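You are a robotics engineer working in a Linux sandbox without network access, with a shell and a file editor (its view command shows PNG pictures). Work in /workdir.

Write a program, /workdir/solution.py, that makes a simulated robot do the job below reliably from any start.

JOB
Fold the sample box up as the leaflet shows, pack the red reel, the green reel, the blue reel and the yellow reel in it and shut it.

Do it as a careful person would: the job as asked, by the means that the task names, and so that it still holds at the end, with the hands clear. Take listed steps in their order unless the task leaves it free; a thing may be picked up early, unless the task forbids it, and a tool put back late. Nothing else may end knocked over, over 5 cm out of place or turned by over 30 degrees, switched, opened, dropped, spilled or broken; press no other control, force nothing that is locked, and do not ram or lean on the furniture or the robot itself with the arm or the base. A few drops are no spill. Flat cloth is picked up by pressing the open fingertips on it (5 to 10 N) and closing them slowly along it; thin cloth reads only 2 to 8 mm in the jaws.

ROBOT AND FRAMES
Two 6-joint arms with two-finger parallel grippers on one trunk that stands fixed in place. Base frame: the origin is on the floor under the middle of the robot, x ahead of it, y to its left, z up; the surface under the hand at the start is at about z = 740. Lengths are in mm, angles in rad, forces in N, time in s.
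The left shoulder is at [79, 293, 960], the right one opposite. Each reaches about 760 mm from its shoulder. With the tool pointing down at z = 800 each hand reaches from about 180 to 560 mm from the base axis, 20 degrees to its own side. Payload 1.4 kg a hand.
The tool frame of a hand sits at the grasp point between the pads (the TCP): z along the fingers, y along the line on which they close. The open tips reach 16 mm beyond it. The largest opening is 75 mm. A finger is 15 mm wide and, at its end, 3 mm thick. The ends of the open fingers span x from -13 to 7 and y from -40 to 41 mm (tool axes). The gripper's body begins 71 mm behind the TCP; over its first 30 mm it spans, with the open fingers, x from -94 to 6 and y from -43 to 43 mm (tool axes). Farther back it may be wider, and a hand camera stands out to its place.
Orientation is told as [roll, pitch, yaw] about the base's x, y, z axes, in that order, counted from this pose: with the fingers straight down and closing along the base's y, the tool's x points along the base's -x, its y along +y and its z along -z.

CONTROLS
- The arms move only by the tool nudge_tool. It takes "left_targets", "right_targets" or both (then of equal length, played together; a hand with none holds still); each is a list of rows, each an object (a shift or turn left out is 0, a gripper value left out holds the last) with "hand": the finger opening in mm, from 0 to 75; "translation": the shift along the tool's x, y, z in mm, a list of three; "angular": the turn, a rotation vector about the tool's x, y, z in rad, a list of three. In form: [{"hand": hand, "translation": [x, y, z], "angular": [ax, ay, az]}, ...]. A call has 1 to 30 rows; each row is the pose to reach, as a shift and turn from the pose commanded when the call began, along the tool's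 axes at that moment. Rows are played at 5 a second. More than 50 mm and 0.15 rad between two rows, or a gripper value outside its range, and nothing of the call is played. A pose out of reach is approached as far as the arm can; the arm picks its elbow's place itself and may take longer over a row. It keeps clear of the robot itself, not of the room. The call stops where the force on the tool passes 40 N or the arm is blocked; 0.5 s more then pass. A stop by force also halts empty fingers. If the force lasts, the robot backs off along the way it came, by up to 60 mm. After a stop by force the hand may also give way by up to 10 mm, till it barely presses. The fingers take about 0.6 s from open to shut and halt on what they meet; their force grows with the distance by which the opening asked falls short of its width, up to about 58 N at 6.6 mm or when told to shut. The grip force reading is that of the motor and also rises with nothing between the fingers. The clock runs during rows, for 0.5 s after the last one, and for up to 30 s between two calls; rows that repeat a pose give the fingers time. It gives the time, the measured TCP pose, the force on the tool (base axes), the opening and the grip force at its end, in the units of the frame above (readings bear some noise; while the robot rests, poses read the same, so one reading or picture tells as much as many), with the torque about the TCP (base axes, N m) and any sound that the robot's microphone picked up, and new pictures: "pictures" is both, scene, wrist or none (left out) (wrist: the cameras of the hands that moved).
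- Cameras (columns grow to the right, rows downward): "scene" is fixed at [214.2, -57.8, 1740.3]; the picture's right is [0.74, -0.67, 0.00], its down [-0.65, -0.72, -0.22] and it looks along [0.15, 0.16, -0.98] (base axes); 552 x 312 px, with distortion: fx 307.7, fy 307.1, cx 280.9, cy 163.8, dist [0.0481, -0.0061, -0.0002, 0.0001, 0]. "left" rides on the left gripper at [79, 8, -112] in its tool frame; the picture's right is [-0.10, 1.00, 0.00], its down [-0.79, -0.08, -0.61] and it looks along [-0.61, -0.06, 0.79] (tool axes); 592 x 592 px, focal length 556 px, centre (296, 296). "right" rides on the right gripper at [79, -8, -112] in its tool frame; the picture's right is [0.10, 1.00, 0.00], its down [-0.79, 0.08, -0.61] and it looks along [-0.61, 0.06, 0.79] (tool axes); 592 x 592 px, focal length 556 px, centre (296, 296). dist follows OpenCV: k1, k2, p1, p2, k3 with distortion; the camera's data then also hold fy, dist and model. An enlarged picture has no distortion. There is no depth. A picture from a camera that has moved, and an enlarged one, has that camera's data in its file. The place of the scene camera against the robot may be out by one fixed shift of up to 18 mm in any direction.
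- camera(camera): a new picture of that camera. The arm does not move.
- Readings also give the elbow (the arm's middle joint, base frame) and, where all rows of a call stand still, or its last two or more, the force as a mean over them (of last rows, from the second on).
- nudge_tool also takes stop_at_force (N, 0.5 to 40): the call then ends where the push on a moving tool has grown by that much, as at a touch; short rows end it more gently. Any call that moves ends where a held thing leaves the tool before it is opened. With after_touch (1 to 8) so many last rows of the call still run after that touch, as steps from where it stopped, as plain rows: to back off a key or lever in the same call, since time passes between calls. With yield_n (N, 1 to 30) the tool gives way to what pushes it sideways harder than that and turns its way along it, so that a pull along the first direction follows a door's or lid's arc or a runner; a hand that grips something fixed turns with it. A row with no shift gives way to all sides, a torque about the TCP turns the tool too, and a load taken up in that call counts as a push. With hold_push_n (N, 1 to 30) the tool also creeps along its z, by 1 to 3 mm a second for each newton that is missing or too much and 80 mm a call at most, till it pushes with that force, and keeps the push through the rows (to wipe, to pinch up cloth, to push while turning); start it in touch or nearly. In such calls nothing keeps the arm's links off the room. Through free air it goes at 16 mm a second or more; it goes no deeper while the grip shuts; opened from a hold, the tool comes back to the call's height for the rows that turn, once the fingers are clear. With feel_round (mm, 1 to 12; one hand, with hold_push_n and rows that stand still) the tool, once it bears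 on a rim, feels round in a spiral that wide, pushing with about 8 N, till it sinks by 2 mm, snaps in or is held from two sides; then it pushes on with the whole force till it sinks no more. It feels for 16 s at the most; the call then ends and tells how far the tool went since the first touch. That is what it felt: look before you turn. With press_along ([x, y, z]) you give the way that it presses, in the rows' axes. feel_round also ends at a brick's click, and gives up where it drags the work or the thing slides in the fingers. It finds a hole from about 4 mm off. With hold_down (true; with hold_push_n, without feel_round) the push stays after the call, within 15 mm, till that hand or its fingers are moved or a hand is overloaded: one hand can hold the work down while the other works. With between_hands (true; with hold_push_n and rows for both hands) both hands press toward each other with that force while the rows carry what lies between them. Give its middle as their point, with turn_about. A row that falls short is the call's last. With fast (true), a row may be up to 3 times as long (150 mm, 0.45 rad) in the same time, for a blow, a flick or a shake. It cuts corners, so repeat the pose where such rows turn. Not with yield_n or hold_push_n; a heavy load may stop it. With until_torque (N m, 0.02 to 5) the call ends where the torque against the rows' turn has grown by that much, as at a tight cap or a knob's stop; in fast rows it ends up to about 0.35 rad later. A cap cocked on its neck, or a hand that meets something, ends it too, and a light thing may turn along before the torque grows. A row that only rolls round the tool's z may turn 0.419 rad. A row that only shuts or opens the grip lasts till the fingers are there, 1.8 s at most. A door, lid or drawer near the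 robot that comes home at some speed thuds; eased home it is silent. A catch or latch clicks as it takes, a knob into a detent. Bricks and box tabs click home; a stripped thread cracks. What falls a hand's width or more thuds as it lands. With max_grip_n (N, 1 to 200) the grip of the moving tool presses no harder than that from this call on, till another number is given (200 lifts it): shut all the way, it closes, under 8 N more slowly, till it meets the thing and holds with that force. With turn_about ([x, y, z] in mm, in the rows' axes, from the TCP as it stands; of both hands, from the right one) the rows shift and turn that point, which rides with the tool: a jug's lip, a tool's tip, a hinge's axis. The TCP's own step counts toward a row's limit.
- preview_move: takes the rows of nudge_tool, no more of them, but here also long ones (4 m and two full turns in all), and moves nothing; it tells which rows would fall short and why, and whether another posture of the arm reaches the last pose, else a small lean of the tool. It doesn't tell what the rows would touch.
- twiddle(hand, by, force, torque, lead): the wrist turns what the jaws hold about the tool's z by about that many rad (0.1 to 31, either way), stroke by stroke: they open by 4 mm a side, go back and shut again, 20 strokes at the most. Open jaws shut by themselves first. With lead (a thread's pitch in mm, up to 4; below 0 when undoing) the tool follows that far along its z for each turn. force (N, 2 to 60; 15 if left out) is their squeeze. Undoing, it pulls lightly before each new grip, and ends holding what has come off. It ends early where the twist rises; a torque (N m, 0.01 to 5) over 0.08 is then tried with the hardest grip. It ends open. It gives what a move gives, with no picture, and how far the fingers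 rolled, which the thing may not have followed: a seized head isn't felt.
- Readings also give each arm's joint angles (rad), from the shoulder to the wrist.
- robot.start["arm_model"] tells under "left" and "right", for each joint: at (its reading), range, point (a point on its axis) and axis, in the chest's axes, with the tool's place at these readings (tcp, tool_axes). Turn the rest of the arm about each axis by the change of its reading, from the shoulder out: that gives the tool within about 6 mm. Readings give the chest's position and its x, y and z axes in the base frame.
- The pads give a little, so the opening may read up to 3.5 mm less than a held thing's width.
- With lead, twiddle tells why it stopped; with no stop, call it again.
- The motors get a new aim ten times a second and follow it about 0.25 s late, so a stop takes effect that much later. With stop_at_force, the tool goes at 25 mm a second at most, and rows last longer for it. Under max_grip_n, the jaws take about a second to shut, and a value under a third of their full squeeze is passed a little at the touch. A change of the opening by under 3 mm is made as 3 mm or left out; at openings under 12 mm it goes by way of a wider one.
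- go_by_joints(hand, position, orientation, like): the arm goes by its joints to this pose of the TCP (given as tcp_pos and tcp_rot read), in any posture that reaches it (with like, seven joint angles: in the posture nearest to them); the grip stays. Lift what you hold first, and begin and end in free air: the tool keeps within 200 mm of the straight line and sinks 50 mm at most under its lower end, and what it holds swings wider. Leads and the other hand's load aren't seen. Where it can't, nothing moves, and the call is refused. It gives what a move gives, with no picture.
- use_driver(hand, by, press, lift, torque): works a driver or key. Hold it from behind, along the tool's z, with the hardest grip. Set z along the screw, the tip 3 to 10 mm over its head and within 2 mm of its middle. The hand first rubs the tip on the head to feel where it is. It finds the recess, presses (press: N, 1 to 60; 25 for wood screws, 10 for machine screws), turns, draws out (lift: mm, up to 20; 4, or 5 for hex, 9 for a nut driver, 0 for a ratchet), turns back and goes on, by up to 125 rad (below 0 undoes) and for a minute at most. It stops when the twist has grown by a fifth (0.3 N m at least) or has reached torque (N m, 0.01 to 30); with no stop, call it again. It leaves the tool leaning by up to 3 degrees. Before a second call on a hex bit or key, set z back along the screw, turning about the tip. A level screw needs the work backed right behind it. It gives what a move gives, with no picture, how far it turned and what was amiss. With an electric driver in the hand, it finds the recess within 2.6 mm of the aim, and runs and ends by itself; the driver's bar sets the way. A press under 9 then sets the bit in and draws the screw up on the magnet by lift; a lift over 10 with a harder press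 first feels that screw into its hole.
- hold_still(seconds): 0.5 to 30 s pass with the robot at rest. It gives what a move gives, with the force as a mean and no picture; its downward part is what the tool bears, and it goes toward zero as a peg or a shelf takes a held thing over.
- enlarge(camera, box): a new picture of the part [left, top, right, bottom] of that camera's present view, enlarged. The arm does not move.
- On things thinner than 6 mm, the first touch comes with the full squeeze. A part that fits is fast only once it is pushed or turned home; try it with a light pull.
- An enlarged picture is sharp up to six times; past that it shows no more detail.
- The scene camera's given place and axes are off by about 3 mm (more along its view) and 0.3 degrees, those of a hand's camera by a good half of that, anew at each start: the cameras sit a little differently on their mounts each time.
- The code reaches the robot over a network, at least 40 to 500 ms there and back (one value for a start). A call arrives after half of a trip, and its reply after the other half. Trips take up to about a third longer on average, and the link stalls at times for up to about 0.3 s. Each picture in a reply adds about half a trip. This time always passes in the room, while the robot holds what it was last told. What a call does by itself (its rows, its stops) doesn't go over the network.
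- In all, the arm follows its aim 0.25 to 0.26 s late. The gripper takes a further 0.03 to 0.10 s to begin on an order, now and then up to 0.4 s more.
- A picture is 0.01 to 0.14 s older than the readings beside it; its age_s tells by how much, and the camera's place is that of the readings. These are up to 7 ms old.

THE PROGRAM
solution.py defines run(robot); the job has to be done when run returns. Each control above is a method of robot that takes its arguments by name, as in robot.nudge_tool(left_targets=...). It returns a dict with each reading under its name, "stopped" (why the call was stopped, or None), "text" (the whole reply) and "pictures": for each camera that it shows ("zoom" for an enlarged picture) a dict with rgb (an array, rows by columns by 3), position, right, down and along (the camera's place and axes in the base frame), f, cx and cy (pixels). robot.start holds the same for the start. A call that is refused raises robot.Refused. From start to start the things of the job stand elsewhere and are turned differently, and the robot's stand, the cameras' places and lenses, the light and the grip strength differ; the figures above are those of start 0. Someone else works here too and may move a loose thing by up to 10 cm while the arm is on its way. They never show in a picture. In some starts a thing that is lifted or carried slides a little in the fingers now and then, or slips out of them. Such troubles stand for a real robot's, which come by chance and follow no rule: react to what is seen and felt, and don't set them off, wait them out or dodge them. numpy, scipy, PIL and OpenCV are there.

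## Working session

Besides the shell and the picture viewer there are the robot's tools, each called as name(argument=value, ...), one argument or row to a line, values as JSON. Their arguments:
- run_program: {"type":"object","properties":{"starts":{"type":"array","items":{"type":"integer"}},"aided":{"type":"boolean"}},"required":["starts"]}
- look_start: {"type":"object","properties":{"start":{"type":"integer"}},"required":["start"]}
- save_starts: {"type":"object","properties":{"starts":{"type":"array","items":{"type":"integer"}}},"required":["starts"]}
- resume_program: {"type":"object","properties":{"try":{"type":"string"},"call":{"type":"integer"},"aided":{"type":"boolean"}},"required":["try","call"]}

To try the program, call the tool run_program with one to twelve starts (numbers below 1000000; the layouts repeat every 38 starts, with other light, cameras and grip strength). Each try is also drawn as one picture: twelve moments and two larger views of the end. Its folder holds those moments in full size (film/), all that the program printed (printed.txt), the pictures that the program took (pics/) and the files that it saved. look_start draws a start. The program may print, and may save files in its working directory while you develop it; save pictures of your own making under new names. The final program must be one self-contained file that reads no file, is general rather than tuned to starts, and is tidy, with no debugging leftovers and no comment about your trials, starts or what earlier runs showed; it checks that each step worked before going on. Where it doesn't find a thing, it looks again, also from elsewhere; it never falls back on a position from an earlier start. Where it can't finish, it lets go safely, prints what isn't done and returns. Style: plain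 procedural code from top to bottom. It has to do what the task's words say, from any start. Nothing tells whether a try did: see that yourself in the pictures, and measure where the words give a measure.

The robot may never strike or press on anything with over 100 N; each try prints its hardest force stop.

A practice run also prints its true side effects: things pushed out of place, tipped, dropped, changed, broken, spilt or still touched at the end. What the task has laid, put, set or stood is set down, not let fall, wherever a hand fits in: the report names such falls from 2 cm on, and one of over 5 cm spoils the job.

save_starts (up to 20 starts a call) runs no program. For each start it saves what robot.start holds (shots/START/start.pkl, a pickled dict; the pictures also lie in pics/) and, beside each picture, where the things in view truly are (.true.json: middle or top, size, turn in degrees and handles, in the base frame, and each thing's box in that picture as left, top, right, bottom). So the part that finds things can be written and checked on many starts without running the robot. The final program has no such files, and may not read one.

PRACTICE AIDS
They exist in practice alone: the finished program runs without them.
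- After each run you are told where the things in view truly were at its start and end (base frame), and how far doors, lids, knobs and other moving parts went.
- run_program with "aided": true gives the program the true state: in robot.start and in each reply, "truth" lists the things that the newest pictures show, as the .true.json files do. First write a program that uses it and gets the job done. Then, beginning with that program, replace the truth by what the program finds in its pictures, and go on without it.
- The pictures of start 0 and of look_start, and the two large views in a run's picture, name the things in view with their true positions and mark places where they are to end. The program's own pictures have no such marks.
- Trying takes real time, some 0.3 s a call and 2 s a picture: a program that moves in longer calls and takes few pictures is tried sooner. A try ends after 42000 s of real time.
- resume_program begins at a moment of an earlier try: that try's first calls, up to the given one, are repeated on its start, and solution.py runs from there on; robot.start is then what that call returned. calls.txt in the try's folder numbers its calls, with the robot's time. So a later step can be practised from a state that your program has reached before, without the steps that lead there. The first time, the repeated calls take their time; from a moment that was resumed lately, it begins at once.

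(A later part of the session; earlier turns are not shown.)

```bash
cd /workdir; ls; ls src dev; cat b.sh; wc -l src/*.py; cat src/a_arm.py
```

```text
b.sh
ck
dev
gap.sh
go.sh
mk.sh
mont.py
pics
rect.py
runs
shots
solution.py
src
start0
summ.py
dev:
aid.py
cal0.pkl
cal1.pkl
e1.py
e10.py
e11.py
e12.py
e13.py
e14.py
e15.py
e2.py
e3.py
e4.py
e5.py
e6.py
e7.py
e8.py
e9.py
fit2.py
fitpairs.py
kin.py
links.py
load.py
mock.py
mot.py
mot2.py
steps.py
t1.py
t10.py
t11.py
t12.py
t13.py
t14.py
t2.py
t3.py
t4.py
t5.py
t6.py
t7.py
t8.py
t9.py
vis.py

src:
a_arm.py
b_eye.py
c_steps.py
c_z_front.py
c_zz_lid.py
e1.py
e2.py
e3.py
e4.py
e5.py
e6.py
e7.py
y_aid.py
#!/bin/bash
# usage: b.sh experiment [mock start]
cd /workdir; cat src/a_arm.py src/b_eye.py src/c_*.py src/y_aid.py src/$1.py > solution.py
MOCK=1 python3 dev/mock.py ${2:-18} 2>&1 | grep -v -e "^ *[~^]" -e "^  File" -e Traceback | tail -${3:-8}
  297 src/a_arm.py
  225 src/b_eye.py
  209 src/c_steps.py
  104 src/c_z_front.py
   12 src/c_zz_lid.py
   10 src/e1.py
   15 src/e2.py
   12 src/e3.py
   20 src/e4.py
   16 src/e5.py
   10 src/e6.py
    4 src/e7.py
  109 src/y_aid.py
 1043 total
"""Folds a roll-front mailer from its flat blank, packs four reels in it and shuts it.

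Lengths are in mm.  The box frame has its origin on the table under the middle of the box's
floor, u towards the lid, v to the left and z up.
"""
from types import SimpleNamespace

import cv2
import numpy as np
from scipy.optimize import least_squares
from scipy.spatial.transform import Rotation

TABLE = 740.0
HANDS = ('left', 'right')
SIDE = {'left': 1, 'right': -1}
HAND_ON = {1: 'left', -1: 'right'}
X, Y, UP = np.eye(3)

now = SimpleNamespace(robot=None, reply=None, box=None, folds={}, arms={}, views=[], sounds='')


class Trouble(Exception):
    """A step did not go as planned."""


# ---------------------------------------------------------------- kinematics

JOINTS = [0, 1, 3, 4, 5, 6]                                  # the joints that move
STIFFNESS = np.array([80, 80, 80, 10, 10, 10.0])             # N m / rad
FRICTION = np.array([4, 13, 11, 10, 8, 8.0]) / 1000          # rad by which a joint trails its aim
PLAY = np.array([2.4, 0, 0, 0, 0, 0]) / 1000                 # backlash behind the encoders, rad
FLEX = 0.1                                                   # give behind the encoders, as a share of the motor's
# An arm's errors: joint zeros, shift and turn of its foot, shift and turn of its camera.
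ERROR_SPREAD = np.array([.01, .03, .03, .06, .03, .03, 8, 4, 3, .012, .02, .025, 1.3, 1.3, 1.3, .003, .003, .003])


def turn(axis, angle):
    x, y, z = axis
    cross = np.array([[0, -z, y], [z, 0, -x], [-y, x, 0]])
    return np.eye(3) + np.sin(angle) * cross + (1 - np.cos(angle)) * cross @ cross


def matrix(rotvec):
    return Rotation.from_rotvec(rotvec).as_matrix()


def vector(rotation):
    return Rotation.from_matrix(rotation).as_rotvec()


DOWN = np.diag([-1.0, 1.0, -1.0])


def facing(heading, lean=0.0):
    """Tool axes with the camera looking along the heading and the fingers leaning that way."""
    return turn(UP, heading) @ turn(Y, -lean) @ DOWN


def forward(arm, q):
    """Nominal tool position, tool axes and Jacobian at the joint angles q."""
    R, shift, points, axes = np.eye(3), np.zeros(3), [], []
    for point, axis, angle in zip(arm.points, arm.axes, q - arm.zero):
        points.append(R @ point + shift)
        axes.append(R @ axis)
        step = turn(axis, angle)
        shift, R = shift + R @ (point - step @ point), R @ step
    p, axes = R @ arm.tcp + shift, np.array(axes)
    return p, R @ arm.tool, np.vstack([np.cross(axes, p - np.array(points)).T, axes.T])


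def inverse(arm, p, R, q):
    """Joint angles near q that put the tool at a true pose, and how far they miss it."""
    foot, tilt = arm.points[0], matrix(arm.error[9:12])
    p, R = foot + tilt.T @ (p - foot - arm.error[6:9]), tilt.T @ R
    weight = np.array([1, 1, 1, 200, 200, 200.0])
    for _ in range(60):
        at, axes, J = forward(arm, q)
        miss = np.r_[p - at, vector(R @ axes.T)] * weight
        if np.abs(miss).max() < .05:
            break
        J = J * weight[:, None]
        step = np.linalg.solve(J.T @ J + 25 * np.eye(6), J.T @ miss)
        q = q + step * min(1, .4 / np.abs(step).max())
    return q, np.abs(miss).max()


def true_pose(arm, q, error=None):
    """Tool pose at the true joint angles q, with the foot where it really stands."""
    error = arm.error if error is None else error
    p, R, _ = forward(arm, q)
    foot, tilt = arm.points[0], matrix(error[9:12])
    return foot + error[6:9] + tilt @ (p - foot), tilt @ R


def joints_read(hand):
    return np.array(now.reply[hand + '_joint angles'])[JOINTS]


def joints_unflexed(hand):
    """The joint readings, less the give that the encoders do not see."""
    arm, q = now.arms[hand], joints_read(hand)
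    return q - FLEX * (arm.aim - q) - PLAY * arm.trail / FRICTION


def tool_pose(hand):
    arm = now.arms[hand]
    return true_pose(arm, joints_unflexed(hand) + arm.error[:6])


def opening(hand):
    return now.reply[hand + '_opening']


# ---------------------------------------------------------------- motion

def call(control, **arguments):
    try:
        reply = getattr(now.robot, control)(**arguments)
    except now.robot.Refused as refusal:
        raise Trouble(f'{control} was refused: {refusal}')
    if 'left_tcp_pos' in reply:
        now.reply = reply
    now.sounds += ' '.join(line for line in reply['text'].split('\n') if line.startswith('heard'))
    return reply


def way(at, axes, tip=(0, 0, 0), push=(0, 0, 0), jaw=None, rows=None, twist=(0, 0, 0)):
    """A waypoint: the tool point `tip` is to be at `at`, and to give the force `push` and the torque `twist` (N mm)."""
    return dict(at=np.array(at, float), axes=axes, tip=np.array(tip, float), push=np.array(push, float), jaw=jaw, rows=rows,
                twist=np.array(twist, float))


def anchor(hand):
    """Makes the arm's present pose its commanded one, so that the next rows start from a known pose."""
    arm = now.arms[hand]
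    position, orientation = now.reply[hand + '_tcp_pos'], now.reply[hand + '_tcp_rot']
    arm.aim, arm.trail = joints_read(hand), np.zeros(6)
    call('go_by_joints', hand=hand, position=list(position), orientation=list(orientation))
    arm.sent = np.array(position), Rotation.from_euler('xyz', orientation).as_matrix() @ DOWN
    arm.q = arm.aim + arm.error[:6]
    arm.goal = way(*true_pose(arm, arm.q))


def set_up(robot):
    now.robot, now.reply = robot, robot.start
    chest = np.array(robot.start['chest position'])
    for hand in HANDS:
        model = robot.start['arm_model'][hand]
        axes = np.array(model['axis'])[JOINTS]
        now.arms[hand] = SimpleNamespace(
            zero=np.array(model['at'])[JOINTS], limits=np.array(model['range'])[JOINTS],
            points=np.array(model['point'])[JOINTS] + chest, axes=axes / np.linalg.norm(axes, axis=1)[:, None],
            tcp=np.array(model['tcp']) + chest, tool=Rotation.from_matrix(np.array(model['tool_axes']).T).as_matrix(),
            error=np.zeros(18))
        anchor(hand)


def between(start, end, step, angle, least=1):
    """Poses from just after `start` up to `end`, at most a step and an angle apart."""
    swing = vector(start[1].T @ end[1])
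    n = int(max(least, np.ceil(np.linalg.norm(end[0] - start[0]) / step), np.ceil(np.linalg.norm(swing) / angle)))
    return [(start[0] + (end[0] - start[0]) * i / n, start[1] @ matrix(swing * i / n)) for i in range(1, n + 1)]


def filled_in(hand, ways, step):
    """One waypoint for each row of the path through `ways`."""
    last, rows = now.arms[hand].goal, []
    for w in ways:
        if w['jaw'] is None:
            w = dict(w, jaw=last['jaw'])
        jaw = opening(hand) if last['jaw'] is None else last['jaw']
        start = last['at'] + last['axes'] @ (w['tip'] - last['tip']), last['axes']
        poses = between(start, (w['at'], w['axes']), step, .11, w['rows'] or max(1, np.linalg.norm(w['push'] - last['push']) // 6))
        for i, (at, axes) in enumerate(poses, 1):
            share = i / len(poses)
            push, twist = (last[key] + (w[key] - last[key]) * share for key in ('push', 'twist'))
            rows.append(way(at, axes, w['tip'], push, None if w['jaw'] is None else jaw + (w['jaw'] - jaw) * share, twist=twist))
        last = w
    return rows


def aims(hand, rows):
    """For each row the joints' aim, led by their friction and by the give that its push needs."""
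    arm = now.arms[hand]
    q, trail, out = arm.q, arm.trail, []
    for row in rows:
        reached, miss = inverse(arm, row['at'] - row['axes'] @ row['tip'], row['axes'], q)
        q, trail = reached, np.clip(trail + 3 * (reached - q), -FRICTION, FRICTION)
        _, R, J = forward(arm, q)
        torque = J.T @ np.r_[row['push'], np.cross(R @ row['tip'], row['push']) + row['twist']] / 1000
        aim = q - arm.error[:6] + (1 + FLEX) * (trail + torque / STIFFNESS) + PLAY * trail / FRICTION
        room = np.minimum(aim - arm.limits[:, 0], arm.limits[:, 1] - aim).min()
        out.append(SimpleNamespace(q=q, trail=trail, aim=aim, goal=row, room=room if miss < 1 else -1, pose=forward(arm, aim)[:2]))
    return out


def move(step=30, settle=1, options=None, **paths):
    """Moves the named hands through their waypoints together."""
    rows = {hand: filled_in(hand, ways if isinstance(ways, list) else [ways], step) for hand, ways in paths.items()}
    count = max(map(len, rows.values())) + settle
    plans = {hand: aims(hand, r + r[-1:] * (count - len(r))) for hand, r in rows.items()}
    for hand, plan in plans.items():
        if min(row.room for row in plan) < 0:
            raise Trouble(f'the {hand} hand cannot reach {min(plan, key=lambda row: row.room).goal["at"].round()}')
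    fine = {hand: [] for hand in plans}
    for i in range(count):
        last = {hand: fine[hand][-1][0] if i else now.arms[hand].sent for hand in plans}
        parts = max(len(between(last[hand], plan[i].pose, 48, .145)) for hand, plan in plans.items())
        for hand, plan in plans.items():
            fine[hand] += [(pose, plan[i]) for pose in between(last[hand], plan[i].pose, 48, .145, parts)]
    for first in range(0, len(next(iter(fine.values()))), 30):
        play({hand: path[first:first + 30] for hand, path in fine.items()}, options or {})


def play(paths, options):
    targets = {}
    for hand, path in paths.items():
        start, axes = now.arms[hand].sent
        targets[hand + '_targets'] = [
            dict(translation=(axes.T @ (p - start)).tolist(), angular=vector(axes.T @ R).tolist(),
                 **({} if row.goal['jaw'] is None else {'hand': float(np.clip(row.goal['jaw'], 0, 75))}))
            for (p, R), row in path]
    reply = call('nudge_tool', **targets, **options)
    for hand, path in paths.items():
        arm = now.arms[hand]
        arm.sent, row = path[-1]
        arm.q, arm.trail, arm.aim, arm.goal = row.q, row.trail, row.aim, row.goal
    if reply['stopped'] or 'out of reach' in reply['text']:
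        raise Trouble(f"a move was cut short: {reply['stopped'] or 'out of reach'}")


def lag(hand):
    """How far the tool's point is from its waypoint."""
    w = now.arms[hand].goal
    p, R = tool_pose(hand)
    return w['at'] - p - R @ w['tip']


def needed_push(hand, most, gain=.7):
    """The push that takes up most of the hand's lag."""
    arm = now.arms[hand]
    _, R, J = forward(arm, arm.q)
    J = J[:3] + np.cross(J[3:].T, R @ arm.goal['tip']).T
    push = arm.goal['push'] + gain * np.linalg.solve(J * (1 + FLEX) / STIFFNESS @ J.T / 1000, lag(hand))
    return push * min(1, most / np.linalg.norm(push))


def travel(hand, goal, height=885):
    """Waypoints up, across in joint space and down to the goal."""
    arm = now.arms[hand]
    ends = []
    for w in arm.goal, goal:
        p = w['at'] - w['axes'] @ w['tip']
        ends.append((np.array([p[0], p[1], max(p[2], height)]), w['axes']))
    lowest, highest = (arm.limits + [.04, -.04]).T + arm.error[:6]
    start, end = inverse(arm, *ends[0], arm.q)[0], posture(hand, *ends[1])
    ways = []
    for q in np.linspace(start, end, int(np.abs(end - start).max() / .15) + 2):
        p, R = true_pose(arm, q)
        q = inverse(arm, np.maximum(p, [-np.inf, -np.inf, height]), R, q)[0]
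        ways.append(way(*true_pose(arm, np.clip(q, lowest, highest))))
    ways[-1]['jaw'] = goal['jaw']
    return ways + [goal]


def posture(hand, p, R):
    """The elbow-up joint angles for a pose, with the wrist rolled the short way."""
    arm = now.arms[hand]
    reach = p - arm.points[0]
    azimuth = np.arctan2(reach[1], reach[0])
    heading = np.arctan2(-R[0, 1], R[1, 1])
    roll = (heading - azimuth + np.pi) % (2 * np.pi) - np.pi
    sense = np.sign(arm.axes[0][2])
    return inverse(arm, p, R, np.array([sense * azimuth, .6, 1.7, 1, 1.57, -sense * roll]))[0]


def in_reach(hand, w, margin=.04):
    arm, p = now.arms[hand], w['at'] - w['axes'] @ w['tip']
    q, miss = inverse(arm, p, w['axes'], posture(hand, p, w['axes']))
    q = q - arm.error[:6]
    return miss < 1 and np.minimum(q - arm.limits[:, 0], arm.limits[:, 1] - q).min() > margin


def park(*hands):
    for hand in hands:
        move(**{hand: travel(hand, way([250, SIDE[hand] * 300, 930], facing(0), jaw=75))})


def in_box(u, v, z):
    """A point of the box frame in the base frame."""
    return turn(UP, now.box[2]) @ [u, v, z] + [now.box[0], now.box[1], TABLE]


def with_box(axes):
    """Axes or a direction of the box frame in the base frame."""
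    return turn(UP, now.box[2]) @ axes
```

```bash
cd /workdir; cat src/b_eye.py src/c_steps.py
```

```text
# ---------------------------------------------------------------- the blank

CARD = 2.8


def both_sides(cuts):
    return cuts + [[(u, -v) for u, v in reversed(cut)] for cut in cuts]


# Panel: its parent, a point and the axis of its crease, and its cut edges (card on the left hand).
PANELS = {
    'base': (None, (0, 0), (1, 0), both_sides([[(-67, 26.3), (-67, 62.7), (-62.1, 62.7), (-62.1, 26.3), (-67, 26.3)]])),
    'front': ('base', (-71.6, 0), (0, 1), both_sides([[(-76, 81.8), (-119, 81.8)]])),
    'top': ('front', (-119.7, 0), (0, 1), both_sides([[(-120, 78.2), (-126, 78.2)]])),
    'inner': ('top', (-126.4, 0), (0, 1), both_sides([[(-127, 78.2), (-170.7, 75.3), (-170.7, 61), (-173.9, 59.5),
                                                       (-173.9, 28.5), (-170.7, 27), (-170.7, 0)]])),
    'back': ('base', (71.5, 0), (0, -1), both_sides([[(119, 80.8), (72, 80.8)]])),
    'lid': ('back', (119.6, 0), (0, -1), both_sides([[(250.7, 76.8), (244, 76.8)]])),
    'tuck': ('lid', (250.7, 0), (0, -1), both_sides([[(290.2, 0), (290.2, 60.3), (251, 71.5)]])),
    'left side': ('base', (0, 81.5), (1, 0), [[(67.7, 128.1), (-67.7, 128.1)]]),
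    'left front ear': ('left side', (-68.2, 0), (0, 1), [[(-68.5, 126.4), (-107, 126.4), (-127, 116.2), (-127, 83.9), (-68.5, 83.9)]]),
    'left back ear': ('left side', (68.2, 0), (0, -1), [[(68.5, 84.1), (122.6, 84.1), (122.6, 117), (103.5, 126.4), (68.5, 126.4)]]),
    'left wing': ('lid', (0, 76.9), (1, 0), [[(243.5, 77.5), (229, 115.8), (168.5, 115.8), (155, 108.5), (139.5, 98),
                                              (131, 90), (126.5, 83), (125, 77.5)]]),
}
PANELS.update({
    name.replace('left', 'right'): (parent.replace('left', 'right'), (at[0], -at[1]), (-axis[0], axis[1]), both_sides(cuts)[1:])
    for name, (parent, at, axis, cuts) in PANELS.items() if 'left' in name})


def panel_pose(name, folds):
    """Turn and shift that take a panel's middle plane from the flat blank to its folded place."""
    parent, at, axis, _ = PANELS[name]
    if parent is None:
        return np.eye(3), UP * CARD / 2
    R, shift = panel_pose(parent, folds)
    hinge, fold = np.array([*at, 0]), turn([*axis, 0], np.radians(folds.get(name, 0)))
    return R @ fold, shift + R @ (hinge - fold @ hinge)


def flat_edges(names, step=3):
    """Points along the upper cut edges of flat panels, and the edges' outward normals."""
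    points, along = [], []
    for cut in (cut for name in names for cut in PANELS[name][3]):
        for a, b in zip(cut, cut[1:]):
            a, b = np.array([*a, CARD]), np.array([*b, CARD])
            length = np.linalg.norm(b - a)
            n = max(1, int(length / step))
            points += [a + (b - a) * (i + .5) / n for i in range(n)]
            along += [(b - a) / length] * n
    return np.array(points), np.cross(along, UP)


def placed(points, box):
    return points @ turn(UP, box[2]).T + [box[0], box[1], TABLE]


# ---------------------------------------------------------------- pictures

def shoot(hand):
    """A hand camera's picture, with what is needed to tell where it was taken from."""
    view = dict(call('camera', camera=hand)['pictures'][hand], hand=hand, q=joints_unflexed(hand))
    p, R, _ = forward(now.arms[hand], joints_read(hand))
    axes = Rotation.from_matrix(np.column_stack([view['right'], view['down'], view['along']])).as_matrix()
    view['mount'] = R.T @ (view['position'] - p), R.T @ axes
    return view


def camera_pose(view, error=None):
    arm = now.arms[view['hand']]
    error = arm.error if error is None else error
    p, R = true_pose(arm, view['q'] + error[:6], error)
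    return p + R @ (view['mount'][0] + error[12:15]), R @ matrix(error[15:18]) @ view['mount'][1]


def project(view, pose, points):
    d = (points - pose[0]) @ pose[1]
    return view['f'] * d[..., :2] / np.maximum(d[..., 2:], 1) + [view['cx'] - .5, view['cy'] - .5]


def edge_maps(view, blur):
    """Slopes of brightness and of hue, where the picture shows card or table top, and that mask."""
    rgb = np.asarray(view['rgb']).astype(np.float32)
    bright = np.log(cv2.GaussianBlur(rgb, (0, 0), blur) + 8)[..., 1]
    hue = np.log(cv2.GaussianBlur(rgb, (0, 0), max(blur, 1.5)) + 8) @ np.float32([1, -1.45, .45])
    r, g, b = cv2.split(cv2.GaussianBlur(rgb, (0, 0), 1))
    warm = ((r > 1.15 * b) & (g > 55) & (r > .98 * g)).astype(np.uint8)
    warm = cv2.morphologyEx(warm, cv2.MORPH_CLOSE, cv2.getStructuringElement(cv2.MORPH_ELLIPSE, (19, 19)))
    warm = cv2.erode(warm, np.ones((7, 7)), borderValue=0).astype(np.float32)
    slopes = [cv2.Sobel(image, cv2.CV_32F, dx, 1 - dx) * gain / 8 * warm
              for image, gain in ((bright, blur / .03), (hue, max(blur, 1.5) / .012)) for dx in (1, 0)]
    return np.stack(slopes, -1), warm


def pixel_edges(view, pose, points, normals):
    """Edge points in the picture, and their outward normals there."""
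    pixels = project(view, pose, points)
    along = project(view, pose, points + np.cross(UP, normals)) - pixels
    across = np.stack([along[:, 1], -along[:, 0]], -1) / (np.linalg.norm(along, axis=1, keepdims=True) + 1e-9)
    return pixels, across * np.sign(((project(view, pose, points + normals) - pixels) * across).sum(1))[:, None]


def edge_score(slopes, across):
    bright = -(slopes[..., 0] * across[..., 0] + slopes[..., 1] * across[..., 1])
    hue = -(slopes[..., 2] * across[..., 0] + slopes[..., 3] * across[..., 1])
    return bright / (1 + np.abs(bright) / 2) + .6 * hue / (1 + np.abs(hue))


def sample(image, pixels):
    return cv2.remap(image, pixels[..., 0].astype(np.float32), pixels[..., 1].astype(np.float32), cv2.INTER_LINEAR)


def nudged(pose, change):
    return pose[0] + change[:3], pose[1] @ matrix(change[3:])


def coarse_match(view, pose, points, normals, span):
    """The camera pose, turned so that the blank's outline falls best on the picture's edges."""
    slopes, _ = edge_maps(view, 2.5)
    height, width = slopes.shape[:2]
    dx, dy = (grid.reshape(-1, 1) for grid in np.meshgrid(*[np.arange(-span, span + 1, 3)] * 2))
    best = -np.inf, pose
    for roll in np.radians(np.arange(-6, 6.1, 1.5)):
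        rolled = nudged(pose, np.array([0, 0, 0, 0, 0, roll]))
        pixels, across = pixel_edges(view, rolled, points[::2], normals[::2])
        x, y = ((pixels - [view['cx'], view['cy']]) / view['f']).T.clip(-1, 1)
        columns = (pixels[:, 0] + dx * (1 + x * x) + dy * x * y + .5).clip(0, width - 1).astype(int)
        rows = (pixels[:, 1] + dy * (1 + y * y) + dx * x * y + .5).clip(0, height - 1).astype(int)
        scores = edge_score(slopes[rows, columns], across).sum(1)
        k = scores.argmax()
        if scores[k] > best[0]:
            best = scores[k], nudged(rolled, np.array([0, 0, 0, dy[k, 0], -dx[k, 0], 0]) / view['f'])
    return best[1]


def match_outline(view, names, span=70):
    """Pairs the flat panels' edge points with edges in the picture; None if too few of them agree."""
    outline, normals = flat_edges(names)
    points, normals = placed(outline, now.box), normals @ turn(UP, now.box[2]).T
    start = coarse_match(view, camera_pose(view), points, normals, span)
    change, spread = np.zeros(6), np.array([10, 10, 10, .05, .05, .05])
    maps = {blur: edge_maps(view, blur) for blur in (1, 2)}
    for reach in 14, 10, 7, 5, 3, 2.5:
        slopes, warm = maps[2 if reach > 6 else 1]
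        pixels, across = pixel_edges(view, nudged(start, change), points, normals)
        offsets = np.arange(-reach, reach + .01, .5)
        scores = edge_score(sample(slopes, pixels[:, None] + offsets[:, None] * across[:, None]), across[:, None])
        k = (scores * (1 - .3 * (offsets / reach) ** 2)).argmax(1)
        strength, seen = scores.max(1).clip(0, 1), sample(warm, pixels[:, None])[:, 0] > .9
        use = seen & (strength > .35) & (k > 0) & (k < len(offsets) - 1)
        if use.sum() < 30:
            return None
        match = SimpleNamespace(view=view, points=outline[use], across=across[use], weight=strength[use],
                                pixels=(pixels + offsets[k, None] * across)[use])
        change = least_squares(lambda c: np.r_[misfit(match, nudged(start, c), now.box), c / spread], change,
                               loss='soft_l1' if reach > 6 else 'cauchy', f_scale=reach / 4, x_scale=spread).x
    agree = (np.abs(misfit(match, nudged(start, change), now.box) / match.weight) < 1.5).sum()
    note('match', view['hand'], agree, seen.sum())
    return match if agree > 50 and agree > .6 * seen.sum() else None


def misfit(match, pose, box):
    pixels = project(match.view, pose, placed(match.points, box))
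    return ((pixels - match.pixels) * match.across).sum(1) * match.weight


def fit_errors(matches, box):
    """Fits both arms' errors and the blank's place to all the pictures of the blank."""
    spread = np.r_[ERROR_SPREAD, ERROR_SPREAD, BOX_SPREAD]

    def residuals(x):
        errors = {'left': x[:18], 'right': x[18:36]}
        return np.concatenate([misfit(m, camera_pose(m.view, errors[m.view['hand']]), box + x[36:]) for m in matches] + [x / spread * 3])

    def loss(z):
        soft = np.arange(len(z)) < len(z) - len(spread)
        root = np.where(soft, np.sqrt(1 + z), 1)
        return np.array([np.where(soft, 2 * (root - 1), z), 1 / root, np.where(soft, -.5 / root ** 3, 0)])

    start = np.r_[now.arms['left'].error, now.arms['right'].error, now.box - box]
    x = least_squares(residuals, start, loss=loss, f_scale=1.5, x_scale=spread, ftol=1e-4).x
    now.box = box + x[36:]
    for hand, error in zip(HANDS, (x[:18], x[18:36])):
        arm = now.arms[hand]
        arm.q, arm.error = arm.q + error[:6] - arm.error[:6], error
        arm.goal = way(*true_pose(arm, arm.q), jaw=arm.goal['jaw'])
    return [float(np.median(np.abs(misfit(m, camera_pose(m.view), now.box) / m.weight))) for m in matches]


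BOX_SPREAD = np.array([15, 15, .05])
# Where a left hand's camera studies the blank from: u, v, z, heading, lean and sideways roll.
STUDY = [(-10, 30, 120, 0, 0, 0), (0, 130, 110, -1.5, 0, 0), (120, 110, 80, -1.5, .2, 0), (60, -20, 70, 0, .2, -.55),
         (10, 90, 70, -.3, .1, .45), (20, -30, 110, .7, .1, 0), (30, 120, 100, -2.2, .1, 0)]


def calibrate():
    """Looks at the flat blank from several sides with each hand and fits the arms' errors to that."""
    matches, box = [], now.box
    for hand in HANDS:
        s = SIDE[hand]
        for u, v, z, heading, lean, roll in STUDY:
            axes = with_box(turn(X, s * roll) @ facing(s * heading, lean))
            move(settle=2, **{hand: travel(hand, way(in_box(u, s * v, z), axes, jaw=75), 800)})
            match = match_outline(shoot(hand), PANELS)
            if match:
                matches.append(match)
                fits = fit_errors(matches, box)
        park(hand)
    note('fits', np.round(fits, 2), now.box, *[(a.error * np.where(ERROR_SPREAD < 1, 1000, 1)).round(0).astype(int).tolist() for a in now.arms.values()])
    return matches


def relocate(hand, names, span=40):
    """Updates the box's place from the flat panels in a hand camera's picture."""
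    match = match_outline(shoot(hand), names, span)
    if not match:
        raise Trouble('the box is not where it should be')
    pose = camera_pose(match.view)
    spread = np.array([.5, .5, .5, .002, .002, .002])
    fit = least_squares(lambda x: np.r_[misfit(match, nudged(pose, x[3:]), now.box + x[:3]), 3 * x[3:] / spread], np.zeros(9),
                        loss='soft_l1', f_scale=1.5, x_scale=np.r_[1, 1, .005, spread])
    now.box = now.box + fit.x[:3]
    note('box', now.box[:2].round(1), np.degrees(now.box[2]).round(1))


# ---------------------------------------------------------------- steps

TIP = (4, 0, 16)


def flat_panels():
    def flat(name):
        return name is None or abs(now.folds.get(name, 0)) < 3 and flat(PANELS[name][0])
    return [name for name in PANELS if flat(name) and not (name == 'base' and now.folds.get('inner'))]


def slide(hand, goal, u):
    """Slides the box to a place under two fingertips that press on a flat panel."""
    def at(z, push=0):
        return way(in_box(u, 0, z), with_box(facing(0, .3)), TIP, -UP * push, 75)

    move(**{hand: travel(hand, at(30), 850)})
    move(step=8, **{hand: [at(2), at(2, 6)]})
    now.box = np.array(goal)
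    move(step=10, **{hand: at(2, 6)})
    work(hand, [at(2)] * 2, down=6)
    move(**{hand: [stay(hand, (0, 0, 0)), at(70)]})


def flap(name, hand, hinge, inward, length, heading, lean):
    inward = np.array([*inward, 0.0])
    axes = facing(heading, lean)
    return SimpleNamespace(name=name, hand=hand, hinge=np.array([*hinge, CARD]), inward=inward, length=length,
                           axes=axes, sense=np.sign(axes[:, 1] @ inward))


def astride(f, finger, across, z, roll, gap, push=0, jaw=None, rows=None):
    """The open hand astride a crease, with its inner (1) or outer (-1) fingertip or their middle (0)
    so far inside the crease and over the card, rolled inwards."""
    return way(in_box(*(f.hinge + f.inward * across + UP * z)), with_box(turn(np.cross(UP, f.inward), roll) @ f.axes),
               (4, finger * f.sense * (gap / 2 + 1.5), 16), -UP * push, gap if jaw is None else jaw, rows)


def break_crease(f, upto=50, push=27):
    """One fingertip holds the blank down while the other takes the flap by its edge and lifts it."""
    hand, out = f.hand, -f.length - 5
    move(options=dict(max_grip_n=12), **{hand: astride(f, -1, out, 10, -.05, 74)})
    move(step=6, **{hand: [astride(f, -1, out, -CARD - .5, -.05, 74), astride(f, -1, out, -CARD, -.05, 74, 3),
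                           astride(f, 0, out + 38.5, -1.4, -.026, 74, 14)]})
    now.arms[hand].goal['jaw'] = 0
    move(**{hand: astride(f, 0, out + 40.5, -1.4, -.026, 74, push, 0, 4)})
    inside = opening(hand) + 1.5 - f.length
    ways = []
    for angle in np.radians(np.arange(0, upto + 1, 2.5)):
        y, z = inside + f.length * np.cos(angle), f.length * np.sin(angle) - 1.4
        roll = np.arctan2(z, y) + .01
        ways.append(astride(f, 1, inside, 0, roll, np.hypot(y, z) - 1.5, push, 0, 1))
    move(**{hand: ways})
    state('rolled', hand)
    gap = now.arms[hand].goal['jaw'] = opening(hand)
    move(**{hand: [astride(f, 1, inside, 0, roll, gap, rows=3), astride(f, 1, inside, 8, roll, 75), astride(f, 0, -10, 60, 0, 74)]})


def hold_down(hand, u, v, push=14, jaw=40, lean=.5):
    """Presses the blank on the table with two open fingertips, leaning away from the other hand."""
    axes = with_box(facing(-1.4 * SIDE[hand], lean))
    move(**{hand: travel(hand, way(in_box(u, v, 60), axes, TIP, jaw=jaw))})
    move(step=12, **{hand: [way(in_box(u, v, 2), axes, TIP), way(in_box(u, v, 2), axes, TIP, -UP * push)]})


def lift_off(hand, height=70):
    w = now.arms[hand].goal
    move(**{hand: [way(w['at'], w['axes'], w['tip']), way(w['at'] + UP * height, w['axes'], w['tip'])]})


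def work(hand, ways, holder=None, most=16, every=3, down=None):
    """Takes a hand through waypoints with whatever push they need, while the holder takes that push up."""
    held = holder and now.arms[holder].goal
    for i, w in enumerate(ways):
        push = needed_push(hand, most)
        paths = {hand: dict(w, push=push if down is None else np.r_[push[:2], -down])}
        if holder:
            level = paths[hand]['push'] * [1, 1, 0] * .7
            paths[holder] = dict(held, push=held['push'] * UP - level, twist=-np.cross(w['at'] - held['at'], level) * UP)
        move(**paths)
        if (len(ways) - 1 - i) % every == 0: state('w %s %s' % ((turn(UP, -now.box[2]) @ (w['at'] - in_box(0, 0, 0))).round(), paths[hand]['push'].round(1)), hand)


def stay(hand, push):
    """The waypoint where a hand has really got to."""
    w = now.arms[hand].goal
    return dict(w, at=w['at'] - lag(hand), push=np.array(push, float), twist=np.zeros(3), rows=3)


def ease_off(hand, ways, holder):
    """Takes a hand back through waypoints while its push dies away."""
    push, held = now.arms[hand].goal['push'], now.arms[holder].goal
    move(**{hand: [dict(w, push=push * max(0, 1 - 2 * i / len(ways))) for i, w in enumerate(ways, 1)],
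            holder: dict(held, push=held['push'] * UP, twist=np.zeros(3), rows=len(ways) // 2)})


def sweep(f, upto, holder, gap=32, rolls=(-.15, -.48)):
    """The outer finger's pad takes the raised flap by its edge and carries it over, then its tip presses it down."""
    hand, start = f.hand, now.folds[f.name]

    def pad(across, z, roll):
        axes = with_box(turn(np.cross(UP, f.inward), roll) @ f.axes)
        return way(in_box(*(f.hinge + f.inward * across + UP * (z - CARD / 2))), axes, (4, -f.sense * gap / 2, 16), jaw=gap)

    def on_arc(degrees):
        a, roll = np.radians(degrees), np.interp(degrees, [70, 135], rolls)
        out, normal = np.array([-np.cos(a), np.sin(a)]), np.array([np.sin(a), np.cos(a)])
        depth = np.interp(degrees, [50, 85], [min(f.length * np.sin(np.radians(start)) - 4, 12), 11])
        along = out if a > np.pi / 2 + roll else np.array([np.sin(roll), np.cos(roll)])
        return pad(*(out * f.length - normal * CARD / 2 - along * depth), roll)

    first = on_arc(start)
    outside = dict(first, at=first['at'] - with_box(f.inward) * 9)
    move(step=12, **{hand: [raised(outside, 40), outside, first, dict(first, push=with_box(f.inward) * 1.5)]})
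    work(hand, [on_arc(a) for a in np.r_[np.linspace(start + 4, upto, int((upto - start) / 6)), upto, upto]], holder, 8, every=80)
    ease_off(hand, [on_arc(a) for a in np.arange(upto, 55, -8)] + [pad(-f.length * .6, f.length + 25, rolls[0])], holder)


def truth_folds(name, guess):
    state('now'); now.folds = {**now.folds, name: guess, **true_folds()} if not MOCK else dict(now.folds, **{name: guess})


def raise_flap(f, hold, upto, axes=None, **k):
    hand = f.hand
    move(settle=2, **{hand: travel(hand, astride(f, 0, -10, 75, 0, 74), 840)})
    relocate(hand, flat_panels())
    if now.folds.get(f.name, 0) < 10:
        break_crease(f); truth_folds(f.name, 23)
        relocate(hand, flat_panels())
    other = HAND_ON[-SIDE[hand]]
    f.axes = f.axes if axes is None else axes
    move(**{hand: astride(f, 0, -30, 70, -.1, 74)})
    hold_down(other, *hold)
    sweep(f, upto, other, **k); lift_off(other); truth_folds(f.name, upto * .59 - 7)


def on_panel(name, folds, at, fingers, spine, tip=(0, 0, 16), push=(0, 0, 0), jaw=None):
    """A waypoint told in the flat blank's axes and carried along by a folded panel.

    The fingers point along `fingers`, and their straight backs look as nearly as they can along `spine`.
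    """
    R, shift = panel_pose(name, {**now.folds, **folds})
    z = np.array(fingers) / np.linalg.norm(fingers)
    y = np.cross(z, spine) / np.linalg.norm(np.cross(z, spine))
    return way(in_box(*(R @ at + shift)), with_box(R @ np.column_stack([np.cross(y, z), y, z])), tip, with_box(R @ push), jaw)


def raised(w, height, **changes):
    return dict(w, at=w['at'] + UP * height, **changes)


def grip(hand, w, force):
    """Shuts the fingers at a waypoint and tells the opening that is left."""
    now.arms[hand].goal['jaw'] = 0
    move(settle=2, options=dict(max_grip_n=force), **{hand: dict(w, jaw=0, rows=5)})
    return opening(hand)


def fold_ear(hand, end, first, upto, lean, spine=1, radius=41):
    """Pinches an ear and turns it about its crease; end is -1 in front and 1 behind."""
    s, name = SIDE[hand], f"{hand} {'front' if end < 0 else 'back'} ear"

    def at(angle, jaw, h=26):
        return on_panel(name, {name: angle}, (end * (68.2 + radius), s * (81.5 + h), 0), (end * np.sin(lean), -s * np.cos(lean), 0), -end * X * spine, jaw=jaw)

    first = max(first, now.folds.get(name, 0))
    while upto > 45 and not in_reach(hand, at(upto, 0)):
        upto -= 2
    note(name, upto)
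    move(**{hand: travel(hand, at(first, 36, 75))})
    move(step=15, **{hand: at(first, 36)})
    grip(hand, at(first, 0), 16)
    move(**{hand: [at(a, 0) for a in np.linspace(first, upto, int((upto - first) / 6))]})
    rest = max(first, upto * .53)
    move(**{hand: [at(a, 0) for a in np.linspace(upto, rest + 15, 6)] + [at(rest + 5, 30), at(rest, 30, 80)]})
    truth_folds(name, rest)


def squeeze_ear(hand, end, upto=172, radius=38, h=26):
    """One finger backs the side wall while the other sweeps the ear round and presses it flat."""
    s, name = SIDE[hand], f"{hand} {'front' if end < 0 else 'back'} ear"
    edge, farthest = (7, 30) if end > 0 else (-19, 20)

    def at(angle, force=0, h=h, clear=0):
        a = np.radians(angle)
        inner = np.sin(a) * min(radius, farthest / max(np.cos(a), .1)) - np.interp(angle, [50, 90, 120], [10, 0, -1.5])
        gap = max(inner + 2 + clear, 15 if angle < 90 else 0)
        beyond = min(radius * np.cos(a), farthest) + 1.5 * np.sin(a)
        return on_panel(hand + ' side', {}, (end * (68.2 + beyond), s * (81.5 + h), inner + np.interp(angle, [90, 130], [0, 4])), (0, -s, 0), -X,
                        (edge, -s * gap / 2, 16), force * np.array([-end * np.sin(a) ** .5, 0, max(0, np.cos(a))]), gap)

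    start = now.folds[name] - 18
    move(**{hand: travel(hand, at(start, 0, 75, 10))})
    move(step=15, **{hand: [at(start, 0, h, 10)] + [at(a, 1.3, h, np.interp(a, [110, 135], [10, 0])) for a in np.linspace(start, min(upto, 165), 20)]})
    if upto > 165:
        grip(hand, at(175), 12)
    state('squeezed', hand)
    rest = .59 * upto - 7
    move(**{hand: [at(a) for a in np.linspace(upto - 4, rest - 16, 24)] + [at(rest - 19, 0, 80, 6)]})
    truth_folds(name, rest)


def fold_ears(hand, front=172):
    other = HAND_ON[-SIDE[hand]]
    hold_down(other, -5, 52 * SIDE[other], 12)
    fold_ear(hand, -1, 0, 66, 0, -1, 46); squeeze_ear(hand, -1, front)
    fold_ear(hand, 1, 0, 60, 0); squeeze_ear(hand, 1)
    lift_off(other); park(*HANDS)
```

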